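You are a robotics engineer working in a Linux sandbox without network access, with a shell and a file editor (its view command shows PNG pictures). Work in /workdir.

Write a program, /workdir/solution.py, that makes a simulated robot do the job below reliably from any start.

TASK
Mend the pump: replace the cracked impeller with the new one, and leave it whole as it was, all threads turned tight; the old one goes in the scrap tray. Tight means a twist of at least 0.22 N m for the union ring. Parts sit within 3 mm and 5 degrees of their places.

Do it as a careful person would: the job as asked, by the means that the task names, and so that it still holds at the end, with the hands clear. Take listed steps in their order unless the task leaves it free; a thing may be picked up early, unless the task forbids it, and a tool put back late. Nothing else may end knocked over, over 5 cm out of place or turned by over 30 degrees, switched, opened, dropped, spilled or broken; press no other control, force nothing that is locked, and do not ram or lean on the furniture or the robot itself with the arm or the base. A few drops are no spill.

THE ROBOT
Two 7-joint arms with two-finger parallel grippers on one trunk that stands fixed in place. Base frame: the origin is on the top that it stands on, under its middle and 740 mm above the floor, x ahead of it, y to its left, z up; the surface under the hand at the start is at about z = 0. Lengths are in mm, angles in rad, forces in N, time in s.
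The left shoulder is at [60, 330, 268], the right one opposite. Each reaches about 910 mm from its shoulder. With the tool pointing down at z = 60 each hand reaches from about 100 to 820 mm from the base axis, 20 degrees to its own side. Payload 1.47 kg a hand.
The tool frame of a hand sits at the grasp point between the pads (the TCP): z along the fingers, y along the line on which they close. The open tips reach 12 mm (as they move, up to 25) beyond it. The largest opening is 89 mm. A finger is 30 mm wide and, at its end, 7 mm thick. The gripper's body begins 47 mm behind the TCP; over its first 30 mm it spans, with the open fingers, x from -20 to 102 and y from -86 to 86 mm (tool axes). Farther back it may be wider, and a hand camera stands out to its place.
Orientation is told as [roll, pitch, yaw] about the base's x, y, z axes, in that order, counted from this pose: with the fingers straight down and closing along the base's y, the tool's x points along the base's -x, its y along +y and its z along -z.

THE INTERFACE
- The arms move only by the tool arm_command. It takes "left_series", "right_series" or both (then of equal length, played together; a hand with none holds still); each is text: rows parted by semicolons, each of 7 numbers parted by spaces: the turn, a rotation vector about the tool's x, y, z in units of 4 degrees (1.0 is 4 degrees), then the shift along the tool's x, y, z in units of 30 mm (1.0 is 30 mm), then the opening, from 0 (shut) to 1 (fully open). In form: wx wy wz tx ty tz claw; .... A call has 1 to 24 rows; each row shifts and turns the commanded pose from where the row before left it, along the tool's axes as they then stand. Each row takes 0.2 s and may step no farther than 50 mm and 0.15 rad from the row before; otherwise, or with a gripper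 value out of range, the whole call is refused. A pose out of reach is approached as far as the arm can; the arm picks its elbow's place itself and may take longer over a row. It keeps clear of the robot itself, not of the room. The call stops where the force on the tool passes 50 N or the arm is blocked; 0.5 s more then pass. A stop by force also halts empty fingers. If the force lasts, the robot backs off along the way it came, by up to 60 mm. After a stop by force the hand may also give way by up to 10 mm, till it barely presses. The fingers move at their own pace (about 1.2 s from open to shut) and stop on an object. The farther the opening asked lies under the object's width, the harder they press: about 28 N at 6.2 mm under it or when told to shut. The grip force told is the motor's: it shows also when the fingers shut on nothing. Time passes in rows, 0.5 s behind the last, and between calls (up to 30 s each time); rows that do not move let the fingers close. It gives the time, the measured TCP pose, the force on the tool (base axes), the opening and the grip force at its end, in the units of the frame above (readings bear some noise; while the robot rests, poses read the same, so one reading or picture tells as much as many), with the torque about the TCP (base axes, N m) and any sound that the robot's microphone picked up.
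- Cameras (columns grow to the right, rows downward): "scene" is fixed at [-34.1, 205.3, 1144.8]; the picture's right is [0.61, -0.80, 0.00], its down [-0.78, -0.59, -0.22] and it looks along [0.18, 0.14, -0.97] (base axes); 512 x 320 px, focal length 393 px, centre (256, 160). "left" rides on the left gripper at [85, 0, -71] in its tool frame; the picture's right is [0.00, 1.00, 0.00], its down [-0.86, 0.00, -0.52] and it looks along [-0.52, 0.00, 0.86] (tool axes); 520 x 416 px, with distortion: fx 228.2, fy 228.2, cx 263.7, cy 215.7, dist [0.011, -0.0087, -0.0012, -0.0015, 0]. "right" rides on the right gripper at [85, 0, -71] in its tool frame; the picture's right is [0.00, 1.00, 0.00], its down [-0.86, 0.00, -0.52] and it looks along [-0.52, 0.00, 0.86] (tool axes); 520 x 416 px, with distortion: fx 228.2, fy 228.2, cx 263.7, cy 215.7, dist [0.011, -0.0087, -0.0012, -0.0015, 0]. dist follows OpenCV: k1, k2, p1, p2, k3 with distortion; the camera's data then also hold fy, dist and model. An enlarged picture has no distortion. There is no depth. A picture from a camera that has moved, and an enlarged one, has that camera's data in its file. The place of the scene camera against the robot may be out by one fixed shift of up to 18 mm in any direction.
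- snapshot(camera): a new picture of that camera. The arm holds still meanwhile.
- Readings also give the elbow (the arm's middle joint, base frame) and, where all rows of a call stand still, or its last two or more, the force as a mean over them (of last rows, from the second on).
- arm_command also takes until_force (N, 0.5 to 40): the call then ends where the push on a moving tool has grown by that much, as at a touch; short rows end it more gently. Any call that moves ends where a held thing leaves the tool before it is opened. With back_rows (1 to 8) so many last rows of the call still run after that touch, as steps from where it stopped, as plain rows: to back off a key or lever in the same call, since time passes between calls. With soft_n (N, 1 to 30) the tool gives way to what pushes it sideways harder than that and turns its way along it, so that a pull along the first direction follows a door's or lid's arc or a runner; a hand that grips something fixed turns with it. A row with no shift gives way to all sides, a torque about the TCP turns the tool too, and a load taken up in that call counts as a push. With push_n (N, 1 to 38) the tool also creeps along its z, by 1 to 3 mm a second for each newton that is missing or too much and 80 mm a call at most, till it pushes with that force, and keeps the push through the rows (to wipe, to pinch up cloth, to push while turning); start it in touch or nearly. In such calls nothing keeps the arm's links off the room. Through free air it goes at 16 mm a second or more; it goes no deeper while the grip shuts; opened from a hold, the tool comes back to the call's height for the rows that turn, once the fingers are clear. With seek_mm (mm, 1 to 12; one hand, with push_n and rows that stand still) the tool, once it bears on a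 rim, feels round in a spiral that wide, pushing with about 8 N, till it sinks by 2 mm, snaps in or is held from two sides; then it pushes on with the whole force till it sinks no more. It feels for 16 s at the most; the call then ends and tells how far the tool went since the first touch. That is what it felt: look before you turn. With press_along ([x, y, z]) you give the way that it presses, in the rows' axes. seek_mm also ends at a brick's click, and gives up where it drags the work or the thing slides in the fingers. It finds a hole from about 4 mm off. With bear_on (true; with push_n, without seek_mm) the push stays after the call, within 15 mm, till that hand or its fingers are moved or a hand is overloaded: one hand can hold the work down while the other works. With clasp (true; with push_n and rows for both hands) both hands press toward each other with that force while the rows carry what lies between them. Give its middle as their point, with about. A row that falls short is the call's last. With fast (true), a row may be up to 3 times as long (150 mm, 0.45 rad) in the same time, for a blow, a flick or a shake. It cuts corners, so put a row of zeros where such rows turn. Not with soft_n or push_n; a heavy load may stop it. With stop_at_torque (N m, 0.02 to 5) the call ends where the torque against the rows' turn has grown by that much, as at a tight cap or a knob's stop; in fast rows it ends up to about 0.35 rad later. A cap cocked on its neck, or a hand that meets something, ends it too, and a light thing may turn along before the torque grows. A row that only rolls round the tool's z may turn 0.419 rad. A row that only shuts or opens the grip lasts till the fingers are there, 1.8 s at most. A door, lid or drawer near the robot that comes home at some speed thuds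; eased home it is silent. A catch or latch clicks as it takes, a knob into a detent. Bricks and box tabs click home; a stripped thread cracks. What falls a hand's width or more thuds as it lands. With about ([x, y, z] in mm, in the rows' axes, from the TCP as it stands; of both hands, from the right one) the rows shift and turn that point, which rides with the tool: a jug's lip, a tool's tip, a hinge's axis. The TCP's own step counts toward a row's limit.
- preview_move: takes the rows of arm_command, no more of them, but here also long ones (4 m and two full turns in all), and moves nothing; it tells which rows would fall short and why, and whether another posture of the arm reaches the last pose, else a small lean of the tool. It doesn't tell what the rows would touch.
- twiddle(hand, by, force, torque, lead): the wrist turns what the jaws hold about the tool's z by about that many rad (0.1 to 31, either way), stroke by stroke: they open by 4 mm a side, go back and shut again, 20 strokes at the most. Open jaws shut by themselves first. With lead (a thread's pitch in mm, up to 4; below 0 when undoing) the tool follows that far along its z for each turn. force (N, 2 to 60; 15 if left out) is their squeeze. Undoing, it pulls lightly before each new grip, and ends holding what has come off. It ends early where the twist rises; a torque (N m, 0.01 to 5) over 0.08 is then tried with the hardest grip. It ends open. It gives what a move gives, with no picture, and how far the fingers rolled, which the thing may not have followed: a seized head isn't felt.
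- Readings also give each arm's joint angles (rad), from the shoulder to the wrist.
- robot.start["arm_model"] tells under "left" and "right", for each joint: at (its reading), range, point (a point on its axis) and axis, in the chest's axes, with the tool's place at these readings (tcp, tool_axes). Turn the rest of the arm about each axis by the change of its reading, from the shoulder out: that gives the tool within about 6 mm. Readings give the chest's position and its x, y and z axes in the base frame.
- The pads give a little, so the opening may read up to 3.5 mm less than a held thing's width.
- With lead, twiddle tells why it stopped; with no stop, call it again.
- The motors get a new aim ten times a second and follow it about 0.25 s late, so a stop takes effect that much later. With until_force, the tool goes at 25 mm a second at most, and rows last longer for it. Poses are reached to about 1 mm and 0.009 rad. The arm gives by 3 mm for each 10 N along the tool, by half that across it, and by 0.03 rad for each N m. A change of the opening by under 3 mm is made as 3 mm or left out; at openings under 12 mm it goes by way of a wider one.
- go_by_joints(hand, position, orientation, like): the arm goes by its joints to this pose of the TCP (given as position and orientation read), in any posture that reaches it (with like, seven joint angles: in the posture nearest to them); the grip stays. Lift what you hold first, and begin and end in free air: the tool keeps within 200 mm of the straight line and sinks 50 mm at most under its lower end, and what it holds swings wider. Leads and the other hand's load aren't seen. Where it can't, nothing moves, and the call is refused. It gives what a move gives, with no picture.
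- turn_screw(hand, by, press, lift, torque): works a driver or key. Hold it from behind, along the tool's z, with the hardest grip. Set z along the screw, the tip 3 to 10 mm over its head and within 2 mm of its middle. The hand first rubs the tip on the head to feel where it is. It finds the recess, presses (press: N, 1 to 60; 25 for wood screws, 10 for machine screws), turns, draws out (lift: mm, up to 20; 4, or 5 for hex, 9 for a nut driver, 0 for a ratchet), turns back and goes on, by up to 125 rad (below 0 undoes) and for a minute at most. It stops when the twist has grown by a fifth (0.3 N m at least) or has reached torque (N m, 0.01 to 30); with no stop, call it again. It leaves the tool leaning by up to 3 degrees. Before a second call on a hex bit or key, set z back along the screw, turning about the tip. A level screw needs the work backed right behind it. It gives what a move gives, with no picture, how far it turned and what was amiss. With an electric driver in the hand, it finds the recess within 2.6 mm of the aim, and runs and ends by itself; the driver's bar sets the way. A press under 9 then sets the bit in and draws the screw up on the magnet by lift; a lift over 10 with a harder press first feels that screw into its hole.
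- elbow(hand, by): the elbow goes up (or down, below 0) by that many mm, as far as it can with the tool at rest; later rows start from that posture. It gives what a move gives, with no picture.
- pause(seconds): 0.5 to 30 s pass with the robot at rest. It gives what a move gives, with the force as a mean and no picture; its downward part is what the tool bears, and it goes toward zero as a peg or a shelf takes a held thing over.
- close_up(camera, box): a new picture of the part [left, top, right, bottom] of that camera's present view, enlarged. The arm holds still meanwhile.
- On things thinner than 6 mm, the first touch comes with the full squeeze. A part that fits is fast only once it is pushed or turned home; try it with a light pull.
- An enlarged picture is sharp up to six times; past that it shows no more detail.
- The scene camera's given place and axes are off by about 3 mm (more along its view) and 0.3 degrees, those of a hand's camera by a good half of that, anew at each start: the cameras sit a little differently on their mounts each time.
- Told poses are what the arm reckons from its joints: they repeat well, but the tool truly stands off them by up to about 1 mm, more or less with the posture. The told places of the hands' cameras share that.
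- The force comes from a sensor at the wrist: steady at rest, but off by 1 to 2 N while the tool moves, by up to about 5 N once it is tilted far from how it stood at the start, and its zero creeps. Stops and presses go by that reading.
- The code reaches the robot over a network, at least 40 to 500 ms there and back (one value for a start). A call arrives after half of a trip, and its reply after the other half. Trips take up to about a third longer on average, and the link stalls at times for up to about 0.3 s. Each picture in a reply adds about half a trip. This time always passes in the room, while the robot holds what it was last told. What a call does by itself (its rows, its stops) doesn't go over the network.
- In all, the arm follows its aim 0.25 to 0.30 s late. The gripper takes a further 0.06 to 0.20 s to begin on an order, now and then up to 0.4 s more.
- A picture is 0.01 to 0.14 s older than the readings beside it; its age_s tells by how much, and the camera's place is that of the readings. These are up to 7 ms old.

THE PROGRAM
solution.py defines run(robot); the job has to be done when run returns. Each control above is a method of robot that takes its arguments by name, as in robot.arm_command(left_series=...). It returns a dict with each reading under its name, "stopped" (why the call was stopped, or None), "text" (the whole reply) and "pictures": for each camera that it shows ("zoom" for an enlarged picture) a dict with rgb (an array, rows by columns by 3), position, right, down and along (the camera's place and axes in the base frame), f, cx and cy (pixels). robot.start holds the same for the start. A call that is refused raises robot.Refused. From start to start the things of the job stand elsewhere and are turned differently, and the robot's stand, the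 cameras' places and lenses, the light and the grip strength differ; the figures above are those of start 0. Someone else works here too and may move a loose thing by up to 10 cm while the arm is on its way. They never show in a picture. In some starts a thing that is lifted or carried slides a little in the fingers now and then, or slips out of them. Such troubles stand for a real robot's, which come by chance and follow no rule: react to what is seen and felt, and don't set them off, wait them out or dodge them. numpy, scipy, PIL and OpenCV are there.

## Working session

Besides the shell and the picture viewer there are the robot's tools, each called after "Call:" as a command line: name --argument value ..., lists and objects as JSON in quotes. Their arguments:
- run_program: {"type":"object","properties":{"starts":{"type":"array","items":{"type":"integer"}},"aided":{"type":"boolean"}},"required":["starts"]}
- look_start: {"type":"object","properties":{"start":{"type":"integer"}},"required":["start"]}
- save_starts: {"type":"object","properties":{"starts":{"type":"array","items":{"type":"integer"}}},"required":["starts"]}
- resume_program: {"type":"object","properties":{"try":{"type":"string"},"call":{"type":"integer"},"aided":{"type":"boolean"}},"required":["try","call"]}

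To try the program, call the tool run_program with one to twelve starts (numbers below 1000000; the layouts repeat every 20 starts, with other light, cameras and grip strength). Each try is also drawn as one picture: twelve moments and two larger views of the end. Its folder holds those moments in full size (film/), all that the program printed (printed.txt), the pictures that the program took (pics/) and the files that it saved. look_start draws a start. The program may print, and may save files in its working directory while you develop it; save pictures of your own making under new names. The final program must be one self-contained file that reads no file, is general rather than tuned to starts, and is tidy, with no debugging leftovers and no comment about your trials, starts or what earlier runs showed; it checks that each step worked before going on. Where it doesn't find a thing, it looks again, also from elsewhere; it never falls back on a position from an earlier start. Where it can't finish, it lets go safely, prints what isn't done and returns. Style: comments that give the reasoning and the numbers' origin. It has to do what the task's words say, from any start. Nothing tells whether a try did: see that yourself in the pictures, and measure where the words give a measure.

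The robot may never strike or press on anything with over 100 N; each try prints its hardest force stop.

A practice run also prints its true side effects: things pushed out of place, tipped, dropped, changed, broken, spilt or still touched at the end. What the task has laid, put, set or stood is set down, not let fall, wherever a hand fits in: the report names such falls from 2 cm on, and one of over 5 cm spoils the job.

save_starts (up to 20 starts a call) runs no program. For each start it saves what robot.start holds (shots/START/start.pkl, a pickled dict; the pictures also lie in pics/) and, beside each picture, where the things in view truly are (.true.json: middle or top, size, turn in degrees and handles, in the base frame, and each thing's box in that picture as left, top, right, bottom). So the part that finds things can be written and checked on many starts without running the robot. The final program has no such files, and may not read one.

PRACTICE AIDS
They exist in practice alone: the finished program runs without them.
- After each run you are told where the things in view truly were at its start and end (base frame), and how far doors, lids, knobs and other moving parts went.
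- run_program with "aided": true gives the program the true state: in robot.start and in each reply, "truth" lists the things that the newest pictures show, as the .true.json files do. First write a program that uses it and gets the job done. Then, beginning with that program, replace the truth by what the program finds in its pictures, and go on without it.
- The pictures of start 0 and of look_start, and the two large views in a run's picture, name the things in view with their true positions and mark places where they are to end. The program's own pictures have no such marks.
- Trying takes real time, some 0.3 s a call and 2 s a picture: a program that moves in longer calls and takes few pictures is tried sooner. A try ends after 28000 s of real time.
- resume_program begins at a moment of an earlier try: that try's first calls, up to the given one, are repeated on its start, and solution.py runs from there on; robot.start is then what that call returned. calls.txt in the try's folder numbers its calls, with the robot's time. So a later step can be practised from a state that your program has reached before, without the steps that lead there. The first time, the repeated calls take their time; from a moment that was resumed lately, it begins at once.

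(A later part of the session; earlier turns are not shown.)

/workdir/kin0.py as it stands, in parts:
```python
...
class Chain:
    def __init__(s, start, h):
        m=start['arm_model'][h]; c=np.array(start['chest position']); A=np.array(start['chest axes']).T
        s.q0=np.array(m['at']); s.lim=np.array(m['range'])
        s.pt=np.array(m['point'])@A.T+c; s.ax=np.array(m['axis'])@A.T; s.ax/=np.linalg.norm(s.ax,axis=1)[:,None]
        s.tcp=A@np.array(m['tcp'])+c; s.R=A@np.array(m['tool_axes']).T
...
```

```bash
cd /workdir; mkdir -p src; cat > src/p1_base.py <<'E'
"""Mend the pump: take off the union ring and the cover, swap the cracked impeller for
the new one, put the old one in the scrap tray, and close the pump tight again.

Lengths are in mm, angles in rad, forces in N; places are in the robot's base frame.
"""
import math

import cv2
import numpy as np
from scipy import ndimage, optimize
from scipy.spatial.transform import Rotation

HANDS = ('left', 'right')
UP = np.array([0.0, 0.0, 1.0])
TOOL_DOWN = np.diag([-1.0, 1.0, -1.0])      # the tool's axes at orientation [0, 0, 0]


class Trouble(Exception):
    """A step has failed in a way that the step itself cannot put right."""


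def other(hand):
    return HANDS[1 - HANDS.index(hand)]


def wrap(angle):
    return (angle + np.pi) % (2 * np.pi) - np.pi


def unit(v):
    return v / np.linalg.norm(v)


def at(xy, z):
    return np.array([xy[0], xy[1], z], float)


def apart(a, b):
    """Distance of two places as seen from above."""
    return math.hypot(a[0] - b[0], a[1] - b[1])


def rz(a):
    c, s = np.cos(a), np.sin(a)
    o = np.zeros_like(c)
    return np.stack([c, -s, o, s, c, o, o, o, o + 1], -1).reshape(np.shape(a) + (3, 3))


def ry(a):
    c, s = np.cos(a), np.sin(a)
    o = np.zeros_like(c)
    return np.stack([c, o, s, o, o + 1, o, -s, o, c], -1).reshape(np.shape(a) + (3, 3))


def down(yaw):
    """The tool's axes with the fingers straight down."""
    return rz(yaw) @ TOOL_DOWN


def yaw_of(axes):
    return math.atan2(-axes[0, 1], axes[1, 1])


def circle(n):
    a = np.arange(n) * 2 * np.pi / n
    return np.stack([np.cos(a), np.sin(a)], -1)


E
cat > src/p2_kin.py <<'E'
# ------------------------------------------------------------------ the robot's shape

# Link vectors of the arm at zero joint angles, from robot.start["arm_model"]. The left
# arm is the mirror image of the right one.
UPPER_ARM = np.array([52.5, 0.0, 293.0])
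FOREARM = np.array([-77.5, 0.0, 342.5])
WRIST = np.array([-76.0, 0.0, 246.8])

# The links as balls, fitted to pictures of the arm: link, x, y, z, radius. Link 7 is the
# hand, in the tool's axes; its last six balls are the fingers, here shut.
BALLS = np.array([
    (0, 0, 0, -250, 63), (0, 0, 0, -185, 52), (0, 0, 0, -120, 52), (0, -75, 0, -230, 32),
    (1, 0, 0, -60, 54), (1, 0, -5, 0, 58),
    (2, 0, 72, 0, 58), (2, 0, 66, 60, 56), (2, 0, 40, 120, 58), (2, 0, 0, 175, 54),
    (3, 20, 0, 240, 56), (3, 52, 0, 293, 52),
    (4, 0, -72, 0, 50), (4, -40, -82, 55, 44), (4, -75, -66, 105, 46), (4, -77, -5, 105, 52),
    (4, -77, 0, 160, 46),
    (5, 0, 0, -135, 44), (5, 0, -45, -90, 36), (5, 0, -70, -45, 34), (5, 0, -60, 0, 40),
    (6, 0, 0, 0, 46), (6, -76, 0, -10, 46), (6, -76, 0, 40, 45), (6, -76, 0, 90, 42),
    (7, 0, 0, -115, 42), (7, 0, 26, -78, 33), (7, 0, -26, -78, 33),
    (7, 55, 0, -98, 18), (7, 86, 0, -74, 23),
    (7, 0, 30, -52, 22), (7, 0, -30, -52, 22), (7, 0, 12, -22, 17), (7, 0, -12, -22, 17),
    (7, 0, 3, 6, 15), (7, 0, -3, 6, 15)], float)
LINK = BALLS[:, 0].astype(int)
RADIUS = BALLS[:, 4]
FINGERS = np.arange(len(BALLS)) >= len(BALLS) - 6
COLUMN = LINK <= 1                          # the part of an arm that cannot be moved aside
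# The trunk: a foot with a plate on it, and a mast that leans back and bears a box.
TRUNK = np.array([(0, 0, 15, 54), (0, 0, 65, 42), (55, 0, 95, 30), (0, 0, 95, 32), (-80, 0, 100, 38),
                  (-140, 0, 830, 110)] + [(-0.24 * h, 0, 100 + h, 22) for h in range(30, 680, 35)], float)


class Chain:
    """Kinematics of one arm, for many postures at once."""

    def __init__(self, hand, start):
        model = start['arm_model'][hand]
        self.shoulder = np.array(start['chest position']) + model['point'][0]
        self.range = np.array(model['range'])
        self.side = 1 if hand == 'left' else -1
        self.signs = np.array([-self.side, 1] * 3 + [-self.side])

    def frames(self, q):
        """Axes (..., 8, 3, 3) and origins (..., 8, 3) of the links; the last is the tool."""
        q = np.asarray(q) * self.signs + [0, 0, 0, 0, 0, 0, np.pi]
        axes = [np.broadcast_to(np.eye(3), q.shape[:-1] + (3, 3))]
        for i in range(7):
            axes.append(axes[-1] @ (ry if i % 2 else rz)(q[..., i]))
        elbow = self.shoulder + axes[3] @ UPPER_ARM
        wrist = elbow + axes[4] @ FOREARM
        origins = [np.broadcast_to(self.shoulder, elbow.shape)] * 4 + [elbow, wrist, wrist, wrist + axes[6] @ WRIST]
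        return np.stack(axes, -3), np.stack(origins, -2)

    def tool(self, q):
        axes, origins = self.frames(q)
        return origins[..., 7, :], axes[..., 7, :, :]

    def balls(self, q, opening):
        local = BALLS[:, 1:4] * [1, -self.side, 1]
        spread = np.array([0.38, 0.38, 0.5, 0.5, 0.5, 0.5]) * opening
        local[FINGERS, 1] += np.sign(local[FINGERS, 1]) * spread
        axes, origins = self.frames(q)
        return origins[..., LINK, :] + np.einsum('...bij,bj->...bi', axes[..., LINK, :, :], local)

    def postures(self, place, axes, count=36):
        """All postures for a tool pose, with the last joint at count angles round its circle.
        That angle fixes the wrist's centre, hence the elbow's bend; the rest has four branches."""
        q7 = wrap((np.arange(count) + 0.5) * 2 * np.pi / count)
        r6 = axes @ rz(-q7 - np.pi)
        back = np.einsum('nji,nj->ni', r6, self.shoulder - (place - r6 @ WRIST))
        a, b = np.linalg.norm(UPPER_ARM), np.linalg.norm(FOREARM)
        with np.errstate(invalid='ignore', divide='ignore'):
            q4 = (np.arccos(((back ** 2).sum(1) - a * a - b * b) / (2 * a * b))
                  + math.atan2(UPPER_ARM[0], UPPER_ARM[2]) - math.atan2(FOREARM[0], FOREARM[2]))
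            v = -(ry(-q4) @ UPPER_ARM + FOREARM)
            first = np.arcsin(-back[:, 1] / v[:, 0])
            found = []
            for q5 in (first, np.pi - first):
                q6 = np.arctan2(v[:, 0] * np.cos(q5), v[:, 2]) - np.arctan2(back[:, 0], back[:, 2])
                r3 = r6 @ ry(-q6) @ rz(-q5) @ ry(-q4)
                for s in (1, -1):
                    found.append(np.stack([np.arctan2(s * r3[:, 1, 2], s * r3[:, 0, 2]), s * np.arccos(r3[:, 2, 2]),
                                           np.arctan2(s * r3[:, 2, 1], -s * r3[:, 2, 0]), q4, q5, q6, q7], -1))
            q = wrap(np.concatenate(found)) * self.signs
            return q[((q > self.range[:, 0]) & (q < self.range[:, 1])).all(1)]

    def follow(self, q, shift=(0, 0, 0), turn=(0, 0, 0), steps=5):
        """The postures (..., steps, 7) that arm_command goes through for a straight move: it
        takes the smallest joint motion, so even a plain roll of the tool swings the elbow."""
        q, way = np.array(q, float), []
        twist = np.concatenate([np.divide(shift, 1000), turn]) / (3 * steps)
        for i in range(3 * steps):
            axes, origins = self.frames(q)
            pivots = np.stack([axes[..., j + 1, :, 1 if j % 2 else 2] * self.signs[j] for j in range(7)], -2)
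            rates = np.concatenate([np.cross(pivots, origins[..., 7:, :] - origins[..., 1:, :]) / 1000, pivots], -1)
            normal = np.swapaxes(rates, -1, -2) @ rates + 1e-5 * np.eye(6)
            q = q + (rates @ (np.linalg.inv(normal) @ twist)[..., None])[..., 0]
            if i % 3 == 2:
                way.append(q)
        return np.stack(way, -2)


E
cat > t_kin.py <<'E'
import pickle
exec(open('src/p1_base.py').read()+open('src/p2_kin.py').read())
np.set_printoptions(precision=2,suppress=True,linewidth=200)
d=pickle.load(open('shots/0/start.pkl','rb'))
for h in HANDS:
    c=Chain(h,d); P=np.array([150,c.side*230,130.]); Q=c.postures(P,down(0.3)); p,R=c.tool(Q)
    print(len(Q),np.abs(p-P).max(),np.abs(R-down(0.3)).max()); 
    W=c.follow(Q,(0,0,-70),(0,0,0.5)); p,R=c.tool(W[:,-1]); print(np.abs(p-P+[0,0,70]).max(1))
print(Q[::3])
E
python3 t_kin.py
cat > stats2.py <<'E'
import pickle,cv2,numpy as np
np.set_printoptions(precision=2,suppress=True,linewidth=200)
acc={}
for s in range(20):
    d=pickle.load(open(f'data/sv{s}.pkl','rb')); T=d['truth']
    def smp(p,P,c):
        v=P-p['position']; z=v@p['along']; u=p['cx']+p['f']*(v@p['right'])/z; w=p['cy']+p['f']*(v@p['down'])/z
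        H,W=p['rgb'].shape[:2]; ok=(z>0)&(u>0)&(u<W-1)&(w>0)&(w<(H-1 if c=='scene' else 245))
        return p['rgb'][(w[ok]+.5).astype(int),(u[ok]+.5).astype(int)].astype(float)
    g=np.mgrid[100:400:10,-300:300:10].reshape(2,-1).T; G=np.c_[g,np.zeros(len(g))]
    for cam in ('left','right'):
        px=np.vstack([smp(p,G,c) for c,p,r in d['views'] if c==cam]); px=px[px.mean(1)<140]; tint=np.median(px/(px[:,1:2]+.1),0)
        a=np.arange(12)*np.pi/6; C=np.c_[np.cos(a),np.sin(a),0*a]; x=np.array(T['union ring']['centre'])*[1,1,0]
        for c,p,r in d['views']:
            if c!=cam: continue
            for n,P in dict(ring=x+22*C+[0,0,120],brass=x+3*C+[0,0,145],blue=x+0*C+[0,0,45],wood=x+48*C+[0,0,12],tray=np.array(T['scrap']['top'])+25*C,imp=np.array(T['new impeller']['centre'])+5*C+[0,0,12],bench=G).items():
                px=smp(p,P,c)
                if len(px)>=12:
                    m=np.median(px,0)/tint; hsv=cv2.cvtColor(m.astype(np.float32)[None,None],cv2.COLOR_RGB2HSV)[0,0]
                    if n=='tray': hsv[0]=(hsv[0]+180)%360-180
                    acc.setdefault(n,[]).append(hsv)
for n,v in acc.items(): print(n,len(v),np.percentile(v,[2,15,50,85,98],axis=0).T.tolist().__repr__()[:0],*np.percentile(v,[2,15,50,85,98],axis=0).T)
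E
python3 stats2.py
```

```text
46 3.126388037344441e-13 9.340305777911652e-16
[1.45 1.2  1.65 1.45 1.2  1.65 2.36 1.05 1.17 1.26 1.36 1.01 1.1  1.14 1.08 1.   0.94 0.91 0.86 0.79 0.67 0.6  0.63 0.61 0.71 0.9  1.05 1.17 1.26 1.36 1.01 1.1  1.14 1.08 1.   0.94 0.91 0.86 0.79
 0.67 0.6  0.63 0.61 0.57 0.71 0.9 ]
41 3.126388037344441e-13 8.79483427127658e-16
[1.89 1.88 2.72 1.23 1.88 2.72 0.83 0.71 0.66 0.66 0.64 0.62 0.73 0.91 1.05 1.16 1.26 1.03 1.13 1.14 1.08 1.01 0.96 0.83 0.71 0.66 0.66 0.64 0.62 0.73 0.91 1.05 1.16 1.26 1.03 1.13 1.14 1.08 1.01
 0.96 0.91]
[[ 2.96  2.05 -2.3   3.09  0.87  2.08  2.71]
 [ 0.02 -1.87  0.78  3.12  0.78  1.89  2.88]
 [-2.91  0.57 -2.75  2.83 -2.87 -0.87  0.09]
 [-1.73  0.56  2.77  2.82  2.89 -0.86  0.96]
 [-1.16  0.79  2.46  2.87  2.58 -1.01  1.48]
 [-0.69  1.23  2.28  2.95  2.32 -1.35  2.01]
 [ 2.34  1.26 -2.28  2.96 -2.31 -1.38 -0.96]
 [ 2.81  0.81 -2.44  2.88 -2.56 -1.03 -0.44]
 [ 0.46 -0.53  0.25  2.82 -2.97 -0.84  0.26]
 [ 1.62 -0.62 -0.49  2.84  2.78 -0.9   1.13]
 [ 2.14 -0.91 -0.76  2.9   2.49 -1.1   1.66]
 [ 2.6  -1.43 -0.89  2.99  2.26 -1.52  2.18]
 [-0.65 -1.09  0.82  2.93 -2.38 -1.24 -0.79]
 [-0.16 -0.71  0.61  2.86 -2.66 -0.96 -0.26]]
ring 76  [108.96 116.74 125.21 129.88 131.12] [0.24 0.35 0.48 0.53 0.56] [ 79.88  92.4  103.39 122.91 141.66]
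brass 78  [26.55 31.02 35.19 37.   38.83] [0.56 0.69 0.78 0.81 0.85] [ 77.03  98.1  125.08 169.47 214.6 ]
blue 96  [ 29.35  38.7  129.51 213.14 248.79] [0.02 0.12 0.41 0.62 0.89] [ 10.85  26.67  63.11 108.64 168.4 ]
wood 89  [ 18.98  30.51  46.19  68.75 119.42] [0.14 0.21 0.31 0.38 0.44] [ 72.99  86.81 103.93 127.09 147.37]
imp 87  [ 31.67  35.06  42.56  53.08 195.86] [0.04 0.05 0.08 0.12 0.17] [ 91.22 121.69 180.17 225.2  261.37]
bench 154  [ 10.75  41.5   99.55 238.49 355.36] [0.   0.   0.01 0.02 0.03] [ 55.45  64.06  74.21  91.63 113.52]
tray 41  [2.31 2.94 4.13 4.87 5.33] [0.32 0.4  0.49 0.6  0.68] [152.14 172.66 190.7  213.26 256.36]
```

```bash
cd /workdir && ls && ls src && cat src/p1_base.py && cat src/p2_kin.py
```

```text
data
kin0.py
kin1.py
lib0.py
mont.py
pics
runs
shots
solution.py
src
start0
stats.py
stats2.py
summ.py
t_kin.py
p1_base.py
p2_kin.py
"""Mend the pump: take off the union ring and the cover, swap the cracked impeller for
the new one, put the old one in the scrap tray, and close the pump tight again.

Lengths are in mm, angles in rad, forces in N; places are in the robot's base frame.
"""
import math

import cv2
import numpy as np
from scipy import ndimage, optimize
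from scipy.spatial.transform import Rotation

HANDS = ('left', 'right')
UP = np.array([0.0, 0.0, 1.0])
TOOL_DOWN = np.diag([-1.0, 1.0, -1.0])      # the tool's axes at orientation [0, 0, 0]


class Trouble(Exception):
    """A step has failed in a way that the step itself cannot put right."""


def other(hand):
    return HANDS[1 - HANDS.index(hand)]


def wrap(angle):
    return (angle + np.pi) % (2 * np.pi) - np.pi


def unit(v):
    return v / np.linalg.norm(v)


def at(xy, z):
    return np.array([xy[0], xy[1], z], float)


def apart(a, b):
    """Distance of two places as seen from above."""
    return math.hypot(a[0] - b[0], a[1] - b[1])


def rz(a):
    c, s = np.cos(a), np.sin(a)
    o = np.zeros_like(c)
    return np.stack([c, -s, o, s, c, o, o, o, o + 1], -1).reshape(np.shape(a) + (3, 3))


def ry(a):
    c, s = np.cos(a), np.sin(a)
    o = np.zeros_like(c)
    return np.stack([c, o, s, o, o + 1, o, -s, o, c], -1).reshape(np.shape(a) + (3, 3))


def down(yaw):
    """The tool's axes with the fingers straight down."""
    return rz(yaw) @ TOOL_DOWN


def yaw_of(axes):
    return math.atan2(-axes[0, 1], axes[1, 1])


def circle(n):
    a = np.arange(n) * 2 * np.pi / n
    return np.stack([np.cos(a), np.sin(a)], -1)


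# ------------------------------------------------------------------ the robot's shape

# Link vectors of the arm at zero joint angles, from robot.start["arm_model"]. The left
# arm is the mirror image of the right one.
UPPER_ARM = np.array([52.5, 0.0, 293.0])
FOREARM = np.array([-77.5, 0.0, 342.5])
WRIST = np.array([-76.0, 0.0, 246.8])

# The links as balls, fitted to pictures of the arm: link, x, y, z, radius. Link 7 is the
# hand, in the tool's axes; its last six balls are the fingers, here shut.
BALLS = np.array([
    (0, 0, 0, -250, 63), (0, 0, 0, -185, 52), (0, 0, 0, -120, 52), (0, -75, 0, -230, 32),
    (1, 0, 0, -60, 54), (1, 0, -5, 0, 58),
    (2, 0, 72, 0, 58), (2, 0, 66, 60, 56), (2, 0, 40, 120, 58), (2, 0, 0, 175, 54),
    (3, 20, 0, 240, 56), (3, 52, 0, 293, 52),
    (4, 0, -72, 0, 50), (4, -40, -82, 55, 44), (4, -75, -66, 105, 46), (4, -77, -5, 105, 52),
    (4, -77, 0, 160, 46),
    (5, 0, 0, -135, 44), (5, 0, -45, -90, 36), (5, 0, -70, -45, 34), (5, 0, -60, 0, 40),
    (6, 0, 0, 0, 46), (6, -76, 0, -10, 46), (6, -76, 0, 40, 45), (6, -76, 0, 90, 42),
    (7, 0, 0, -115, 42), (7, 0, 26, -78, 33), (7, 0, -26, -78, 33),
    (7, 55, 0, -98, 18), (7, 86, 0, -74, 23),
    (7, 0, 30, -52, 22), (7, 0, -30, -52, 22), (7, 0, 12, -22, 17), (7, 0, -12, -22, 17),
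    (7, 0, 3, 6, 15), (7, 0, -3, 6, 15)], float)
LINK = BALLS[:, 0].astype(int)
RADIUS = BALLS[:, 4]
FINGERS = np.arange(len(BALLS)) >= len(BALLS) - 6
COLUMN = LINK <= 1                          # the part of an arm that cannot be moved aside
# The trunk: a foot with a plate on it, and a mast that leans back and bears a box.
TRUNK = np.array([(0, 0, 15, 54), (0, 0, 65, 42), (55, 0, 95, 30), (0, 0, 95, 32), (-80, 0, 100, 38),
                  (-140, 0, 830, 110)] + [(-0.24 * h, 0, 100 + h, 22) for h in range(30, 680, 35)], float)


class Chain:
    """Kinematics of one arm, for many postures at once."""

    def __init__(self, hand, start):
        model = start['arm_model'][hand]
        self.shoulder = np.array(start['chest position']) + model['point'][0]
        self.range = np.array(model['range'])
        self.side = 1 if hand == 'left' else -1
        self.signs = np.array([-self.side, 1] * 3 + [-self.side])

    def frames(self, q):
        """Axes (..., 8, 3, 3) and origins (..., 8, 3) of the links; the last is the tool."""
        q = np.asarray(q) * self.signs + [0, 0, 0, 0, 0, 0, np.pi]
        axes = [np.broadcast_to(np.eye(3), q.shape[:-1] + (3, 3))]
        for i in range(7):
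            axes.append(axes[-1] @ (ry if i % 2 else rz)(q[..., i]))
        elbow = self.shoulder + axes[3] @ UPPER_ARM
        wrist = elbow + axes[4] @ FOREARM
        origins = [np.broadcast_to(self.shoulder, elbow.shape)] * 4 + [elbow, wrist, wrist, wrist + axes[6] @ WRIST]
        return np.stack(axes, -3), np.stack(origins, -2)

    def tool(self, q):
        axes, origins = self.frames(q)
        return origins[..., 7, :], axes[..., 7, :, :]

    def balls(self, q, opening):
        local = BALLS[:, 1:4] * [1, -self.side, 1]
        spread = np.array([0.38, 0.38, 0.5, 0.5, 0.5, 0.5]) * opening
        local[FINGERS, 1] += np.sign(local[FINGERS, 1]) * spread
        axes, origins = self.frames(q)
        return origins[..., LINK, :] + np.einsum('...bij,bj->...bi', axes[..., LINK, :, :], local)

    def postures(self, place, axes, count=36):
        """All postures for a tool pose, with the last joint at count angles round its circle.
        That angle fixes the wrist's centre, hence the elbow's bend; the rest has four branches."""
        q7 = wrap((np.arange(count) + 0.5) * 2 * np.pi / count)
        r6 = axes @ rz(-q7 - np.pi)
        back = np.einsum('nji,nj->ni', r6, self.shoulder - (place - r6 @ WRIST))
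        a, b = np.linalg.norm(UPPER_ARM), np.linalg.norm(FOREARM)
        with np.errstate(invalid='ignore', divide='ignore'):
            q4 = (np.arccos(((back ** 2).sum(1) - a * a - b * b) / (2 * a * b))
                  + math.atan2(UPPER_ARM[0], UPPER_ARM[2]) - math.atan2(FOREARM[0], FOREARM[2]))
            v = -(ry(-q4) @ UPPER_ARM + FOREARM)
            first = np.arcsin(-back[:, 1] / v[:, 0])
            found = []
            for q5 in (first, np.pi - first):
                q6 = np.arctan2(v[:, 0] * np.cos(q5), v[:, 2]) - np.arctan2(back[:, 0], back[:, 2])
                r3 = r6 @ ry(-q6) @ rz(-q5) @ ry(-q4)
                for s in (1, -1):
                    found.append(np.stack([np.arctan2(s * r3[:, 1, 2], s * r3[:, 0, 2]), s * np.arccos(r3[:, 2, 2]),
                                           np.arctan2(s * r3[:, 2, 1], -s * r3[:, 2, 0]), q4, q5, q6, q7], -1))
            q = wrap(np.concatenate(found)) * self.signs
            return q[((q > self.range[:, 0]) & (q < self.range[:, 1])).all(1)]

    def follow(self, q, shift=(0, 0, 0), turn=(0, 0, 0), steps=5):
        """The postures (..., steps, 7) that arm_command goes through for a straight move: it
        takes the smallest joint motion, so even a plain roll of the tool swings the elbow."""
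        q, way = np.array(q, float), []
        twist = np.concatenate([np.divide(shift, 1000), turn]) / (3 * steps)
        for i in range(3 * steps):
            axes, origins = self.frames(q)
            pivots = np.stack([axes[..., j + 1, :, 1 if j % 2 else 2] * self.signs[j] for j in range(7)], -2)
            rates = np.concatenate([np.cross(pivots, origins[..., 7:, :] - origins[..., 1:, :]) / 1000, pivots], -1)
            normal = np.swapaxes(rates, -1, -2) @ rates + 1e-5 * np.eye(6)
            q = q + (rates @ (np.linalg.inv(normal) @ twist)[..., None])[..., 0]
            if i % 3 == 2:
                way.append(q)
        return np.stack(way, -2)
```

```bash
cd /workdir && cat lib0.py && cat solution.py && cat mont.py && nproc && free -g && python -c "import cv2, numpy, scipy; print(cv2.__version__, numpy.__version__, scipy.__version__)"
```

```text
import numpy as np, cv2, math, time
from scipy.spatial.transform import Rotation as Rot
R0 = np.diag([-1.0, 1.0, -1.0])
def tool_R(ori): return Rot.from_euler('xyz', ori).as_matrix() @ R0
def Rz(a): return Rot.from_euler('z', a).as_matrix()
class Bot:
    def __init__(s, robot):
        s.r = robot; s.last = robot.start
        s.claw = {h: min(1, s.last[h+'_grip_width']/89) for h in ('left','right')}
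    def pose(s, h): return np.array(s.last[h+'_position'], float), tool_R(s.last[h+'_orientation'])
    def call(s, name, **kw):
        rep = getattr(s.r, name)(**kw)
        if 'left_position' in rep: s.last = rep
        return rep
    def rows(s, h, p1, R1, claw, step=40, turn=0.14):
        p0, Ra = s.pose(h)
        rv = Rot.from_matrix(Ra.T @ R1).as_rotvec()
        n = int(max(1, math.ceil(np.linalg.norm(p1-p0)/step), math.ceil(np.linalg.norm(rv)/turn)))
        out = []
        for i in range(n):
            Ri = Ra @ Rot.from_rotvec(rv*i/n).as_matrix()
            out.append(list(np.degrees(rv/n)/4) + list(Ri.T @ (p1-p0)/n/30) + [claw])
        return out
    def send(s, h, rows, **kw):
        for i in range(0, len(rows), 24):
            rep = s.call('arm_command', **{h+'_series': '; '.join(' '.join('%.5f' % v for v in r) for r in rows[i:i+24])}, **kw)
            if rep['stopped']: break
        return rep
    def move(s, h, p, R=None, claw=None, step=40, **kw):
        if claw is not None: s.claw[h] = claw
        if R is None: R = s.pose(h)[1]
        return s.send(h, s.rows(h, np.array(p, float), R, s.claw[h], step), **kw)
def save(name, pic):
    import pickle
    cv2.imwrite(name+'.png', pic['rgb'][:, :, ::-1]); pickle.dump(pic, open(name+'.pkl','wb'))
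def st(b, h, tag=''):
    l = b.last
    print(tag, 't', l['time'], 'p', l[h+'_position'], 'o', l[h+'_orientation'], 'F', l[h+'_wrist_force'], 'T', l[h+'_wrist_torque'], 'w', l[h+'_grip_width'], l[h+'_gripper_force'], 'q7', l[h+'_joint angles'][6], 'stop', l['stopped'])
    extra = [x for x in l['text'].split('\n') if not x.startswith(('left_', 'right_', 'chest', 'time', 'left joints', 'right joints'))]
    if extra: print('    ', extra)
def tr(rep):
    for t in rep.get('truth', []):
        if t['name'] not in ('leaflet','scrap', 'scrap tray'): print('      ', t['name'], t.get('centre'), t['size'], 'yaw', t['yaw'], 'tilt', t.get('tilt'))
def proj(pic, P):
    d = np.array(P, float) - pic['position']
    return np.array([pic['cx'] + pic['f']*(d@pic['right'])/(d@pic['along']), pic['cy'] + pic['f']*(d@pic['down'])/(d@pic['along'])])
def zoom(b, h, P, half, name=None):
    p, R = b.pose(h)
    pic = dict(position=p+R@np.array([85,0,-71.]), right=R@np.array([0,1.,0]), down=R@np.array([-.856,0,-.517]), along=R@np.array([-.517,0,.856]), f=228.2, cx=260, cy=208)
    u = proj(pic, P); r = half*228/np.linalg.norm(np.array(P)-pic['position'])
    r = max(r, 35)
    box = [int(max(0,u[0]-r*1.25)), int(max(0,u[1]-r)), int(min(520,u[0]+r*1.25)), int(min(416,u[1]+r))]
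    rep = b.call('close_up', camera=h, box=box)
    if name: save(name, rep['pictures']['zoom'])
    return rep
def snap(b,h,name=None):
    r = b.call('snapshot',camera=h); tr(r)
    if name: save(name, r['pictures'][h])
def grip(b,h,c):
    b.claw[h]=c; b.send(h, [[0,0,0,0,0,0,c]]); st(b,h,'grip')
def st(b, h, tag=''):
    l = b.last
    print(tag, 't', l['time'], 'p', l[h+'_position'], 'o', l[h+'_orientation'], 'F', l[h+'_wrist_force'], 'T', l[h+'_wrist_torque'], 'w', l[h+'_grip_width'], l[h+'_gripper_force'], 'q7', l[h+'_joint angles'][6])
    extra = [x[:150] for x in l['text'].split('\n') if not x.startswith(('left_', 'right_', 'chest', 'time', 'left joints', 'right joints'))]
    if extra: print('    ', extra)
def tr(rep):
    print('      ', [(t['name'][:3], t.get('centre'), t['yaw'], t.get('tilt')) for t in rep.get('truth', []) if t['name'] not in ('leaflet','scrap', 'scrap tray')])
import numpy as np, cv2, math, time
from scipy.spatial.transform import Rotation as Rot
R0 = np.diag([-1.0, 1.0, -1.0])
def tool_R(ori): return Rot.from_euler('xyz', ori).as_matrix() @ R0
def Rz(a): return Rot.from_euler('z', a).as_matrix()
class Bot:
    def __init__(s, robot):
        s.r = robot; s.last = robot.start
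        s.claw = {h: min(1, s.last[h+'_grip_width']/89) for h in ('left','right')}
    def pose(s, h): return np.array(s.last[h+'_position'], float), tool_R(s.last[h+'_orientation'])
    def call(s, name, **kw):
        rep = getattr(s.r, name)(**kw)
        if 'left_position' in rep: s.last = rep
        return rep
    def rows(s, h, p1, R1, claw, step=40, turn=0.14):
        p0, Ra = s.pose(h)
        rv = Rot.from_matrix(Ra.T @ R1).as_rotvec()
        n = int(max(1, math.ceil(np.linalg.norm(p1-p0)/step), math.ceil(np.linalg.norm(rv)/turn)))
        out = []
        for i in range(n):
            Ri = Ra @ Rot.from_rotvec(rv*i/n).as_matrix()
            out.append(list(np.degrees(rv/n)/4) + list(Ri.T @ (p1-p0)/n/30) + [claw])
        return out
    def send(s, h, rows, **kw):
        for i in range(0, len(rows), 24):
            rep = s.call('arm_command', **{h+'_series': '; '.join(' '.join('%.5f' % v for v in r) for r in rows[i:i+24])}, **kw)
            if rep['stopped']: break
        return rep
    def move(s, h, p, R=None, claw=None, step=40, **kw):
        if claw is not None: s.claw[h] = claw
        if R is None: R = s.pose(h)[1]
        return s.send(h, s.rows(h, np.array(p, float), R, s.claw[h], step), **kw)
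def save(name, pic):
    import pickle
    cv2.imwrite(name+'.png', pic['rgb'][:, :, ::-1]); pickle.dump(pic, open(name+'.pkl','wb'))
def st(b, h, tag=''):
    l = b.last
    print(tag, 't', l['time'], 'p', l[h+'_position'], 'o', l[h+'_orientation'], 'F', l[h+'_wrist_force'], 'T', l[h+'_wrist_torque'], 'w', l[h+'_grip_width'], l[h+'_gripper_force'], 'q7', l[h+'_joint angles'][6], 'stop', l['stopped'])
    extra = [x for x in l['text'].split('\n') if not x.startswith(('left_', 'right_', 'chest', 'time', 'left joints', 'right joints'))]
    if extra: print('    ', extra)
def tr(rep):
    for t in rep.get('truth', []):
        if t['name'] not in ('leaflet','scrap', 'scrap tray'): print('      ', t['name'], t.get('centre'), t['size'], 'yaw', t['yaw'], 'tilt', t.get('tilt'))
def proj(pic, P):
    d = np.array(P, float) - pic['position']
    return np.array([pic['cx'] + pic['f']*(d@pic['right'])/(d@pic['along']), pic['cy'] + pic['f']*(d@pic['down'])/(d@pic['along'])])
def zoom(b, h, P, half, name=None):
    p, R = b.pose(h)
    pic = dict(position=p+R@np.array([85,0,-71.]), right=R@np.array([0,1.,0]), down=R@np.array([-.856,0,-.517]), along=R@np.array([-.517,0,.856]), f=228.2, cx=260, cy=208)
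    u = proj(pic, P); r = half*228/np.linalg.norm(np.array(P)-pic['position'])
    r = max(r, 35)
    box = [int(max(0,u[0]-r*1.25)), int(max(0,u[1]-r)), int(min(520,u[0]+r*1.25)), int(min(416,u[1]+r))]
    rep = b.call('close_up', camera=h, box=box)
    if name: save(name, rep['pictures']['zoom'])
    return rep
def snap(b,h,name=None):
    r = b.call('snapshot',camera=h); tr(r)
    if name: save(name, r['pictures'][h])
def grip(b,h,c):
    b.claw[h]=c; b.send(h, [[0,0,0,0,0,0,c]]); st(b,h,'grip')
def st(b, h, tag=''):
    l = b.last
    print(tag, 't', l['time'], 'p', l[h+'_position'], 'o', l[h+'_orientation'], 'F', l[h+'_wrist_force'], 'T', l[h+'_wrist_torque'], 'w', l[h+'_grip_width'], l[h+'_gripper_force'], 'q7', l[h+'_joint angles'][6])
    extra = [x[:150] for x in l['text'].split('\n') if not x.startswith(('left_', 'right_', 'chest', 'time', 'left joints', 'right joints'))]
    if extra: print('    ', extra)
def tr(rep):
    print('      ', [(t['name'][:3], t.get('centre'), t['yaw'], t.get('tilt')) for t in rep.get('truth', []) if t['name'] not in ('leaflet','scrap', 'scrap tray')])
import pickle
def run(robot):
    b = Bot(robot); views=[(c,p,robot.start) for c,p in robot.start['pictures'].items()]
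    truth={t['name']:t for t in robot.start['truth']}
    for h in ('left','right'):
        q=np.array(robot.start[h+'_joint angles']); sg=-np.sign(q[6]); p=robot.start[h+'_position']
        for k in (1,2,3):
            q1=q.copy(); q1[6]+=sg*k*np.pi/2; yaw=sg*k*np.pi/2*(1 if h=='left' else -1)
            rep=b.call('go_by_joints',hand=h,position=p,orientation=[0,0,(yaw+np.pi)%(2*np.pi)-np.pi],like=list(q1))
            r=b.call('snapshot',camera=h); views.append((h,r['pictures'][h],rep)); truth.update({t['name']:t for t in r['truth']})
        print(rep['time'],rep['stopped'],np.round(np.array(rep[h+'_joint angles'])-q1,2))
    pickle.dump(dict(views=[(c,p,{k:v for k,v in r.items() if k!='pictures'}) for c,p,r in views],truth=truth),open('survey.pkl','wb'))
import sys, cv2, numpy as np
# mont.py out cols [rot] files...
out, cols = sys.argv[1], int(sys.argv[2]); fs = sys.argv[3:]
rot = False; sc=1
while fs[0].startswith('-'):
    if fs[0]=='-r': rot=True
    else: sc=float(fs[0][2:])
    fs=fs[1:]
ims=[cv2.imread(f) for f in fs]
if rot: ims=[i[::-1,::-1].copy() for i in ims]
if sc!=1: ims=[cv2.resize(i,None,fx=sc,fy=sc,interpolation=cv2.INTER_AREA if sc<1 else cv2.INTER_CUBIC) for i in ims]
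H=max(i.shape[0] for i in ims); W=max(i.shape[1] for i in ims)
rows=(len(ims)+cols-1)//cols
M=np.zeros((rows*H,cols*W,3),np.uint8)
for k,(i,f) in enumerate(zip(ims,fs)):
    cv2.putText(i,'/'.join(f.split('/')[-3::2])[-24:-4],(3,14),0,0.45,(0,255,255),1)
    M[k//cols*H:k//cols*H+i.shape[0],k%cols*W:k%cols*W+i.shape[1]]=i
cv2.imwrite(out,M)
2
               total        used        free      shared  buff/cache   available
Mem:               3           0           3           0           0           3
Swap:              0           0           0
4.12.0 2.3.5 1.16.1
```

View /workdir/start0/pics/000_scene.png

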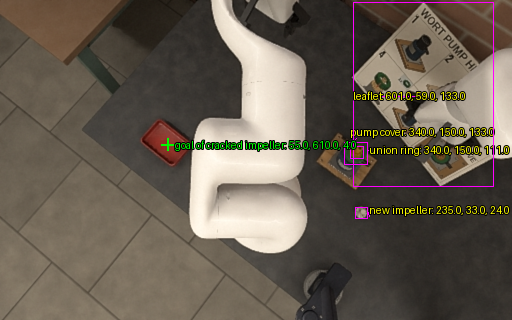

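```bash
cd /workdir && cat > v_sv.py <<'E'
import pickle,sys,cv2,numpy as np
def show(S,out):
    d=pickle.load(open(f'data/sv{S}.pkl','rb'))
    ims=[]
    for c,p,r in d['views']:
        im=p['rgb'][:,:,::-1].copy()
        im=cv2.resize(im,(520,416)) if c=='scene' else im
        cv2.putText(im,f'{S} {c}',(3,14),0,0.5,(0,255,255),1); ims.append(im)
    M=np.vstack([np.hstack(ims[i*3:i*3+3]) for i in range(3)])
    cv2.imwrite(out,M)
    for k,t in d['truth'].items(): print(k,{a:b for a,b in t.items() if a not in('name','box')})
    for c,p,r in d['views']: print(c,np.round(p['position']),np.round(p['along'],2))
show(int(sys.argv[1]),'pics/sv.png')
E
python v_sv.py 4; ls data
```

```text
new impeller {'centre': [172.0, 267.0, 24.0], 'size': [32.0, 32.0, 48.0], 'yaw': 60.0, 'tilt': 0, 'foot_top_z': [0.0, 48.0]}
pump cover {'centre': [260.0, 300.0, 133.0], 'size': [47.0, 47.0, 54.0], 'yaw': 90.0, 'tilt': 0, 'foot_top_z': [106.0, 160.0]}
union ring {'centre': [260.0, 300.0, 111.0], 'size': [58.0, 58.0, 18.0], 'yaw': 90.0, 'tilt': 0, 'foot_top_z': [102.0, 120.0]}
scrap {'top': [545.0, -160.0, 4.0], 'size': [124.0, 84.0], 'yaw': 89.0}
scene [ 765.  282. 1210.] [-0.29 -0.03 -0.96]
right [234.  34. 461.] [ 0.52 -0.   -0.85]
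left [326. 501. 484.] [ 0.52 -0.   -0.85]
left [412. 587. 483.] [-0.   -0.52 -0.86]
right [319. 119. 461.] [ 0.   -0.52 -0.86]
left [498. 501. 483.] [-0.52  0.   -0.86]
right [404.  34. 461.] [-0.52  0.   -0.86]
left [412. 415. 483.] [ 0.    0.52 -0.86]
right [318. -51. 461.] [ 0.    0.52 -0.86]
sv0.pkl
sv1.pkl
sv10.pkl
sv11.pkl
sv12.pkl
sv13.pkl
sv14.pkl
sv15.pkl
sv16.pkl
sv17.pkl
sv18.pkl
sv19.pkl
sv2.pkl
sv3.pkl
sv4.pkl
sv5.pkl
sv6.pkl
sv7.pkl
sv8.pkl
sv9.pkl
```

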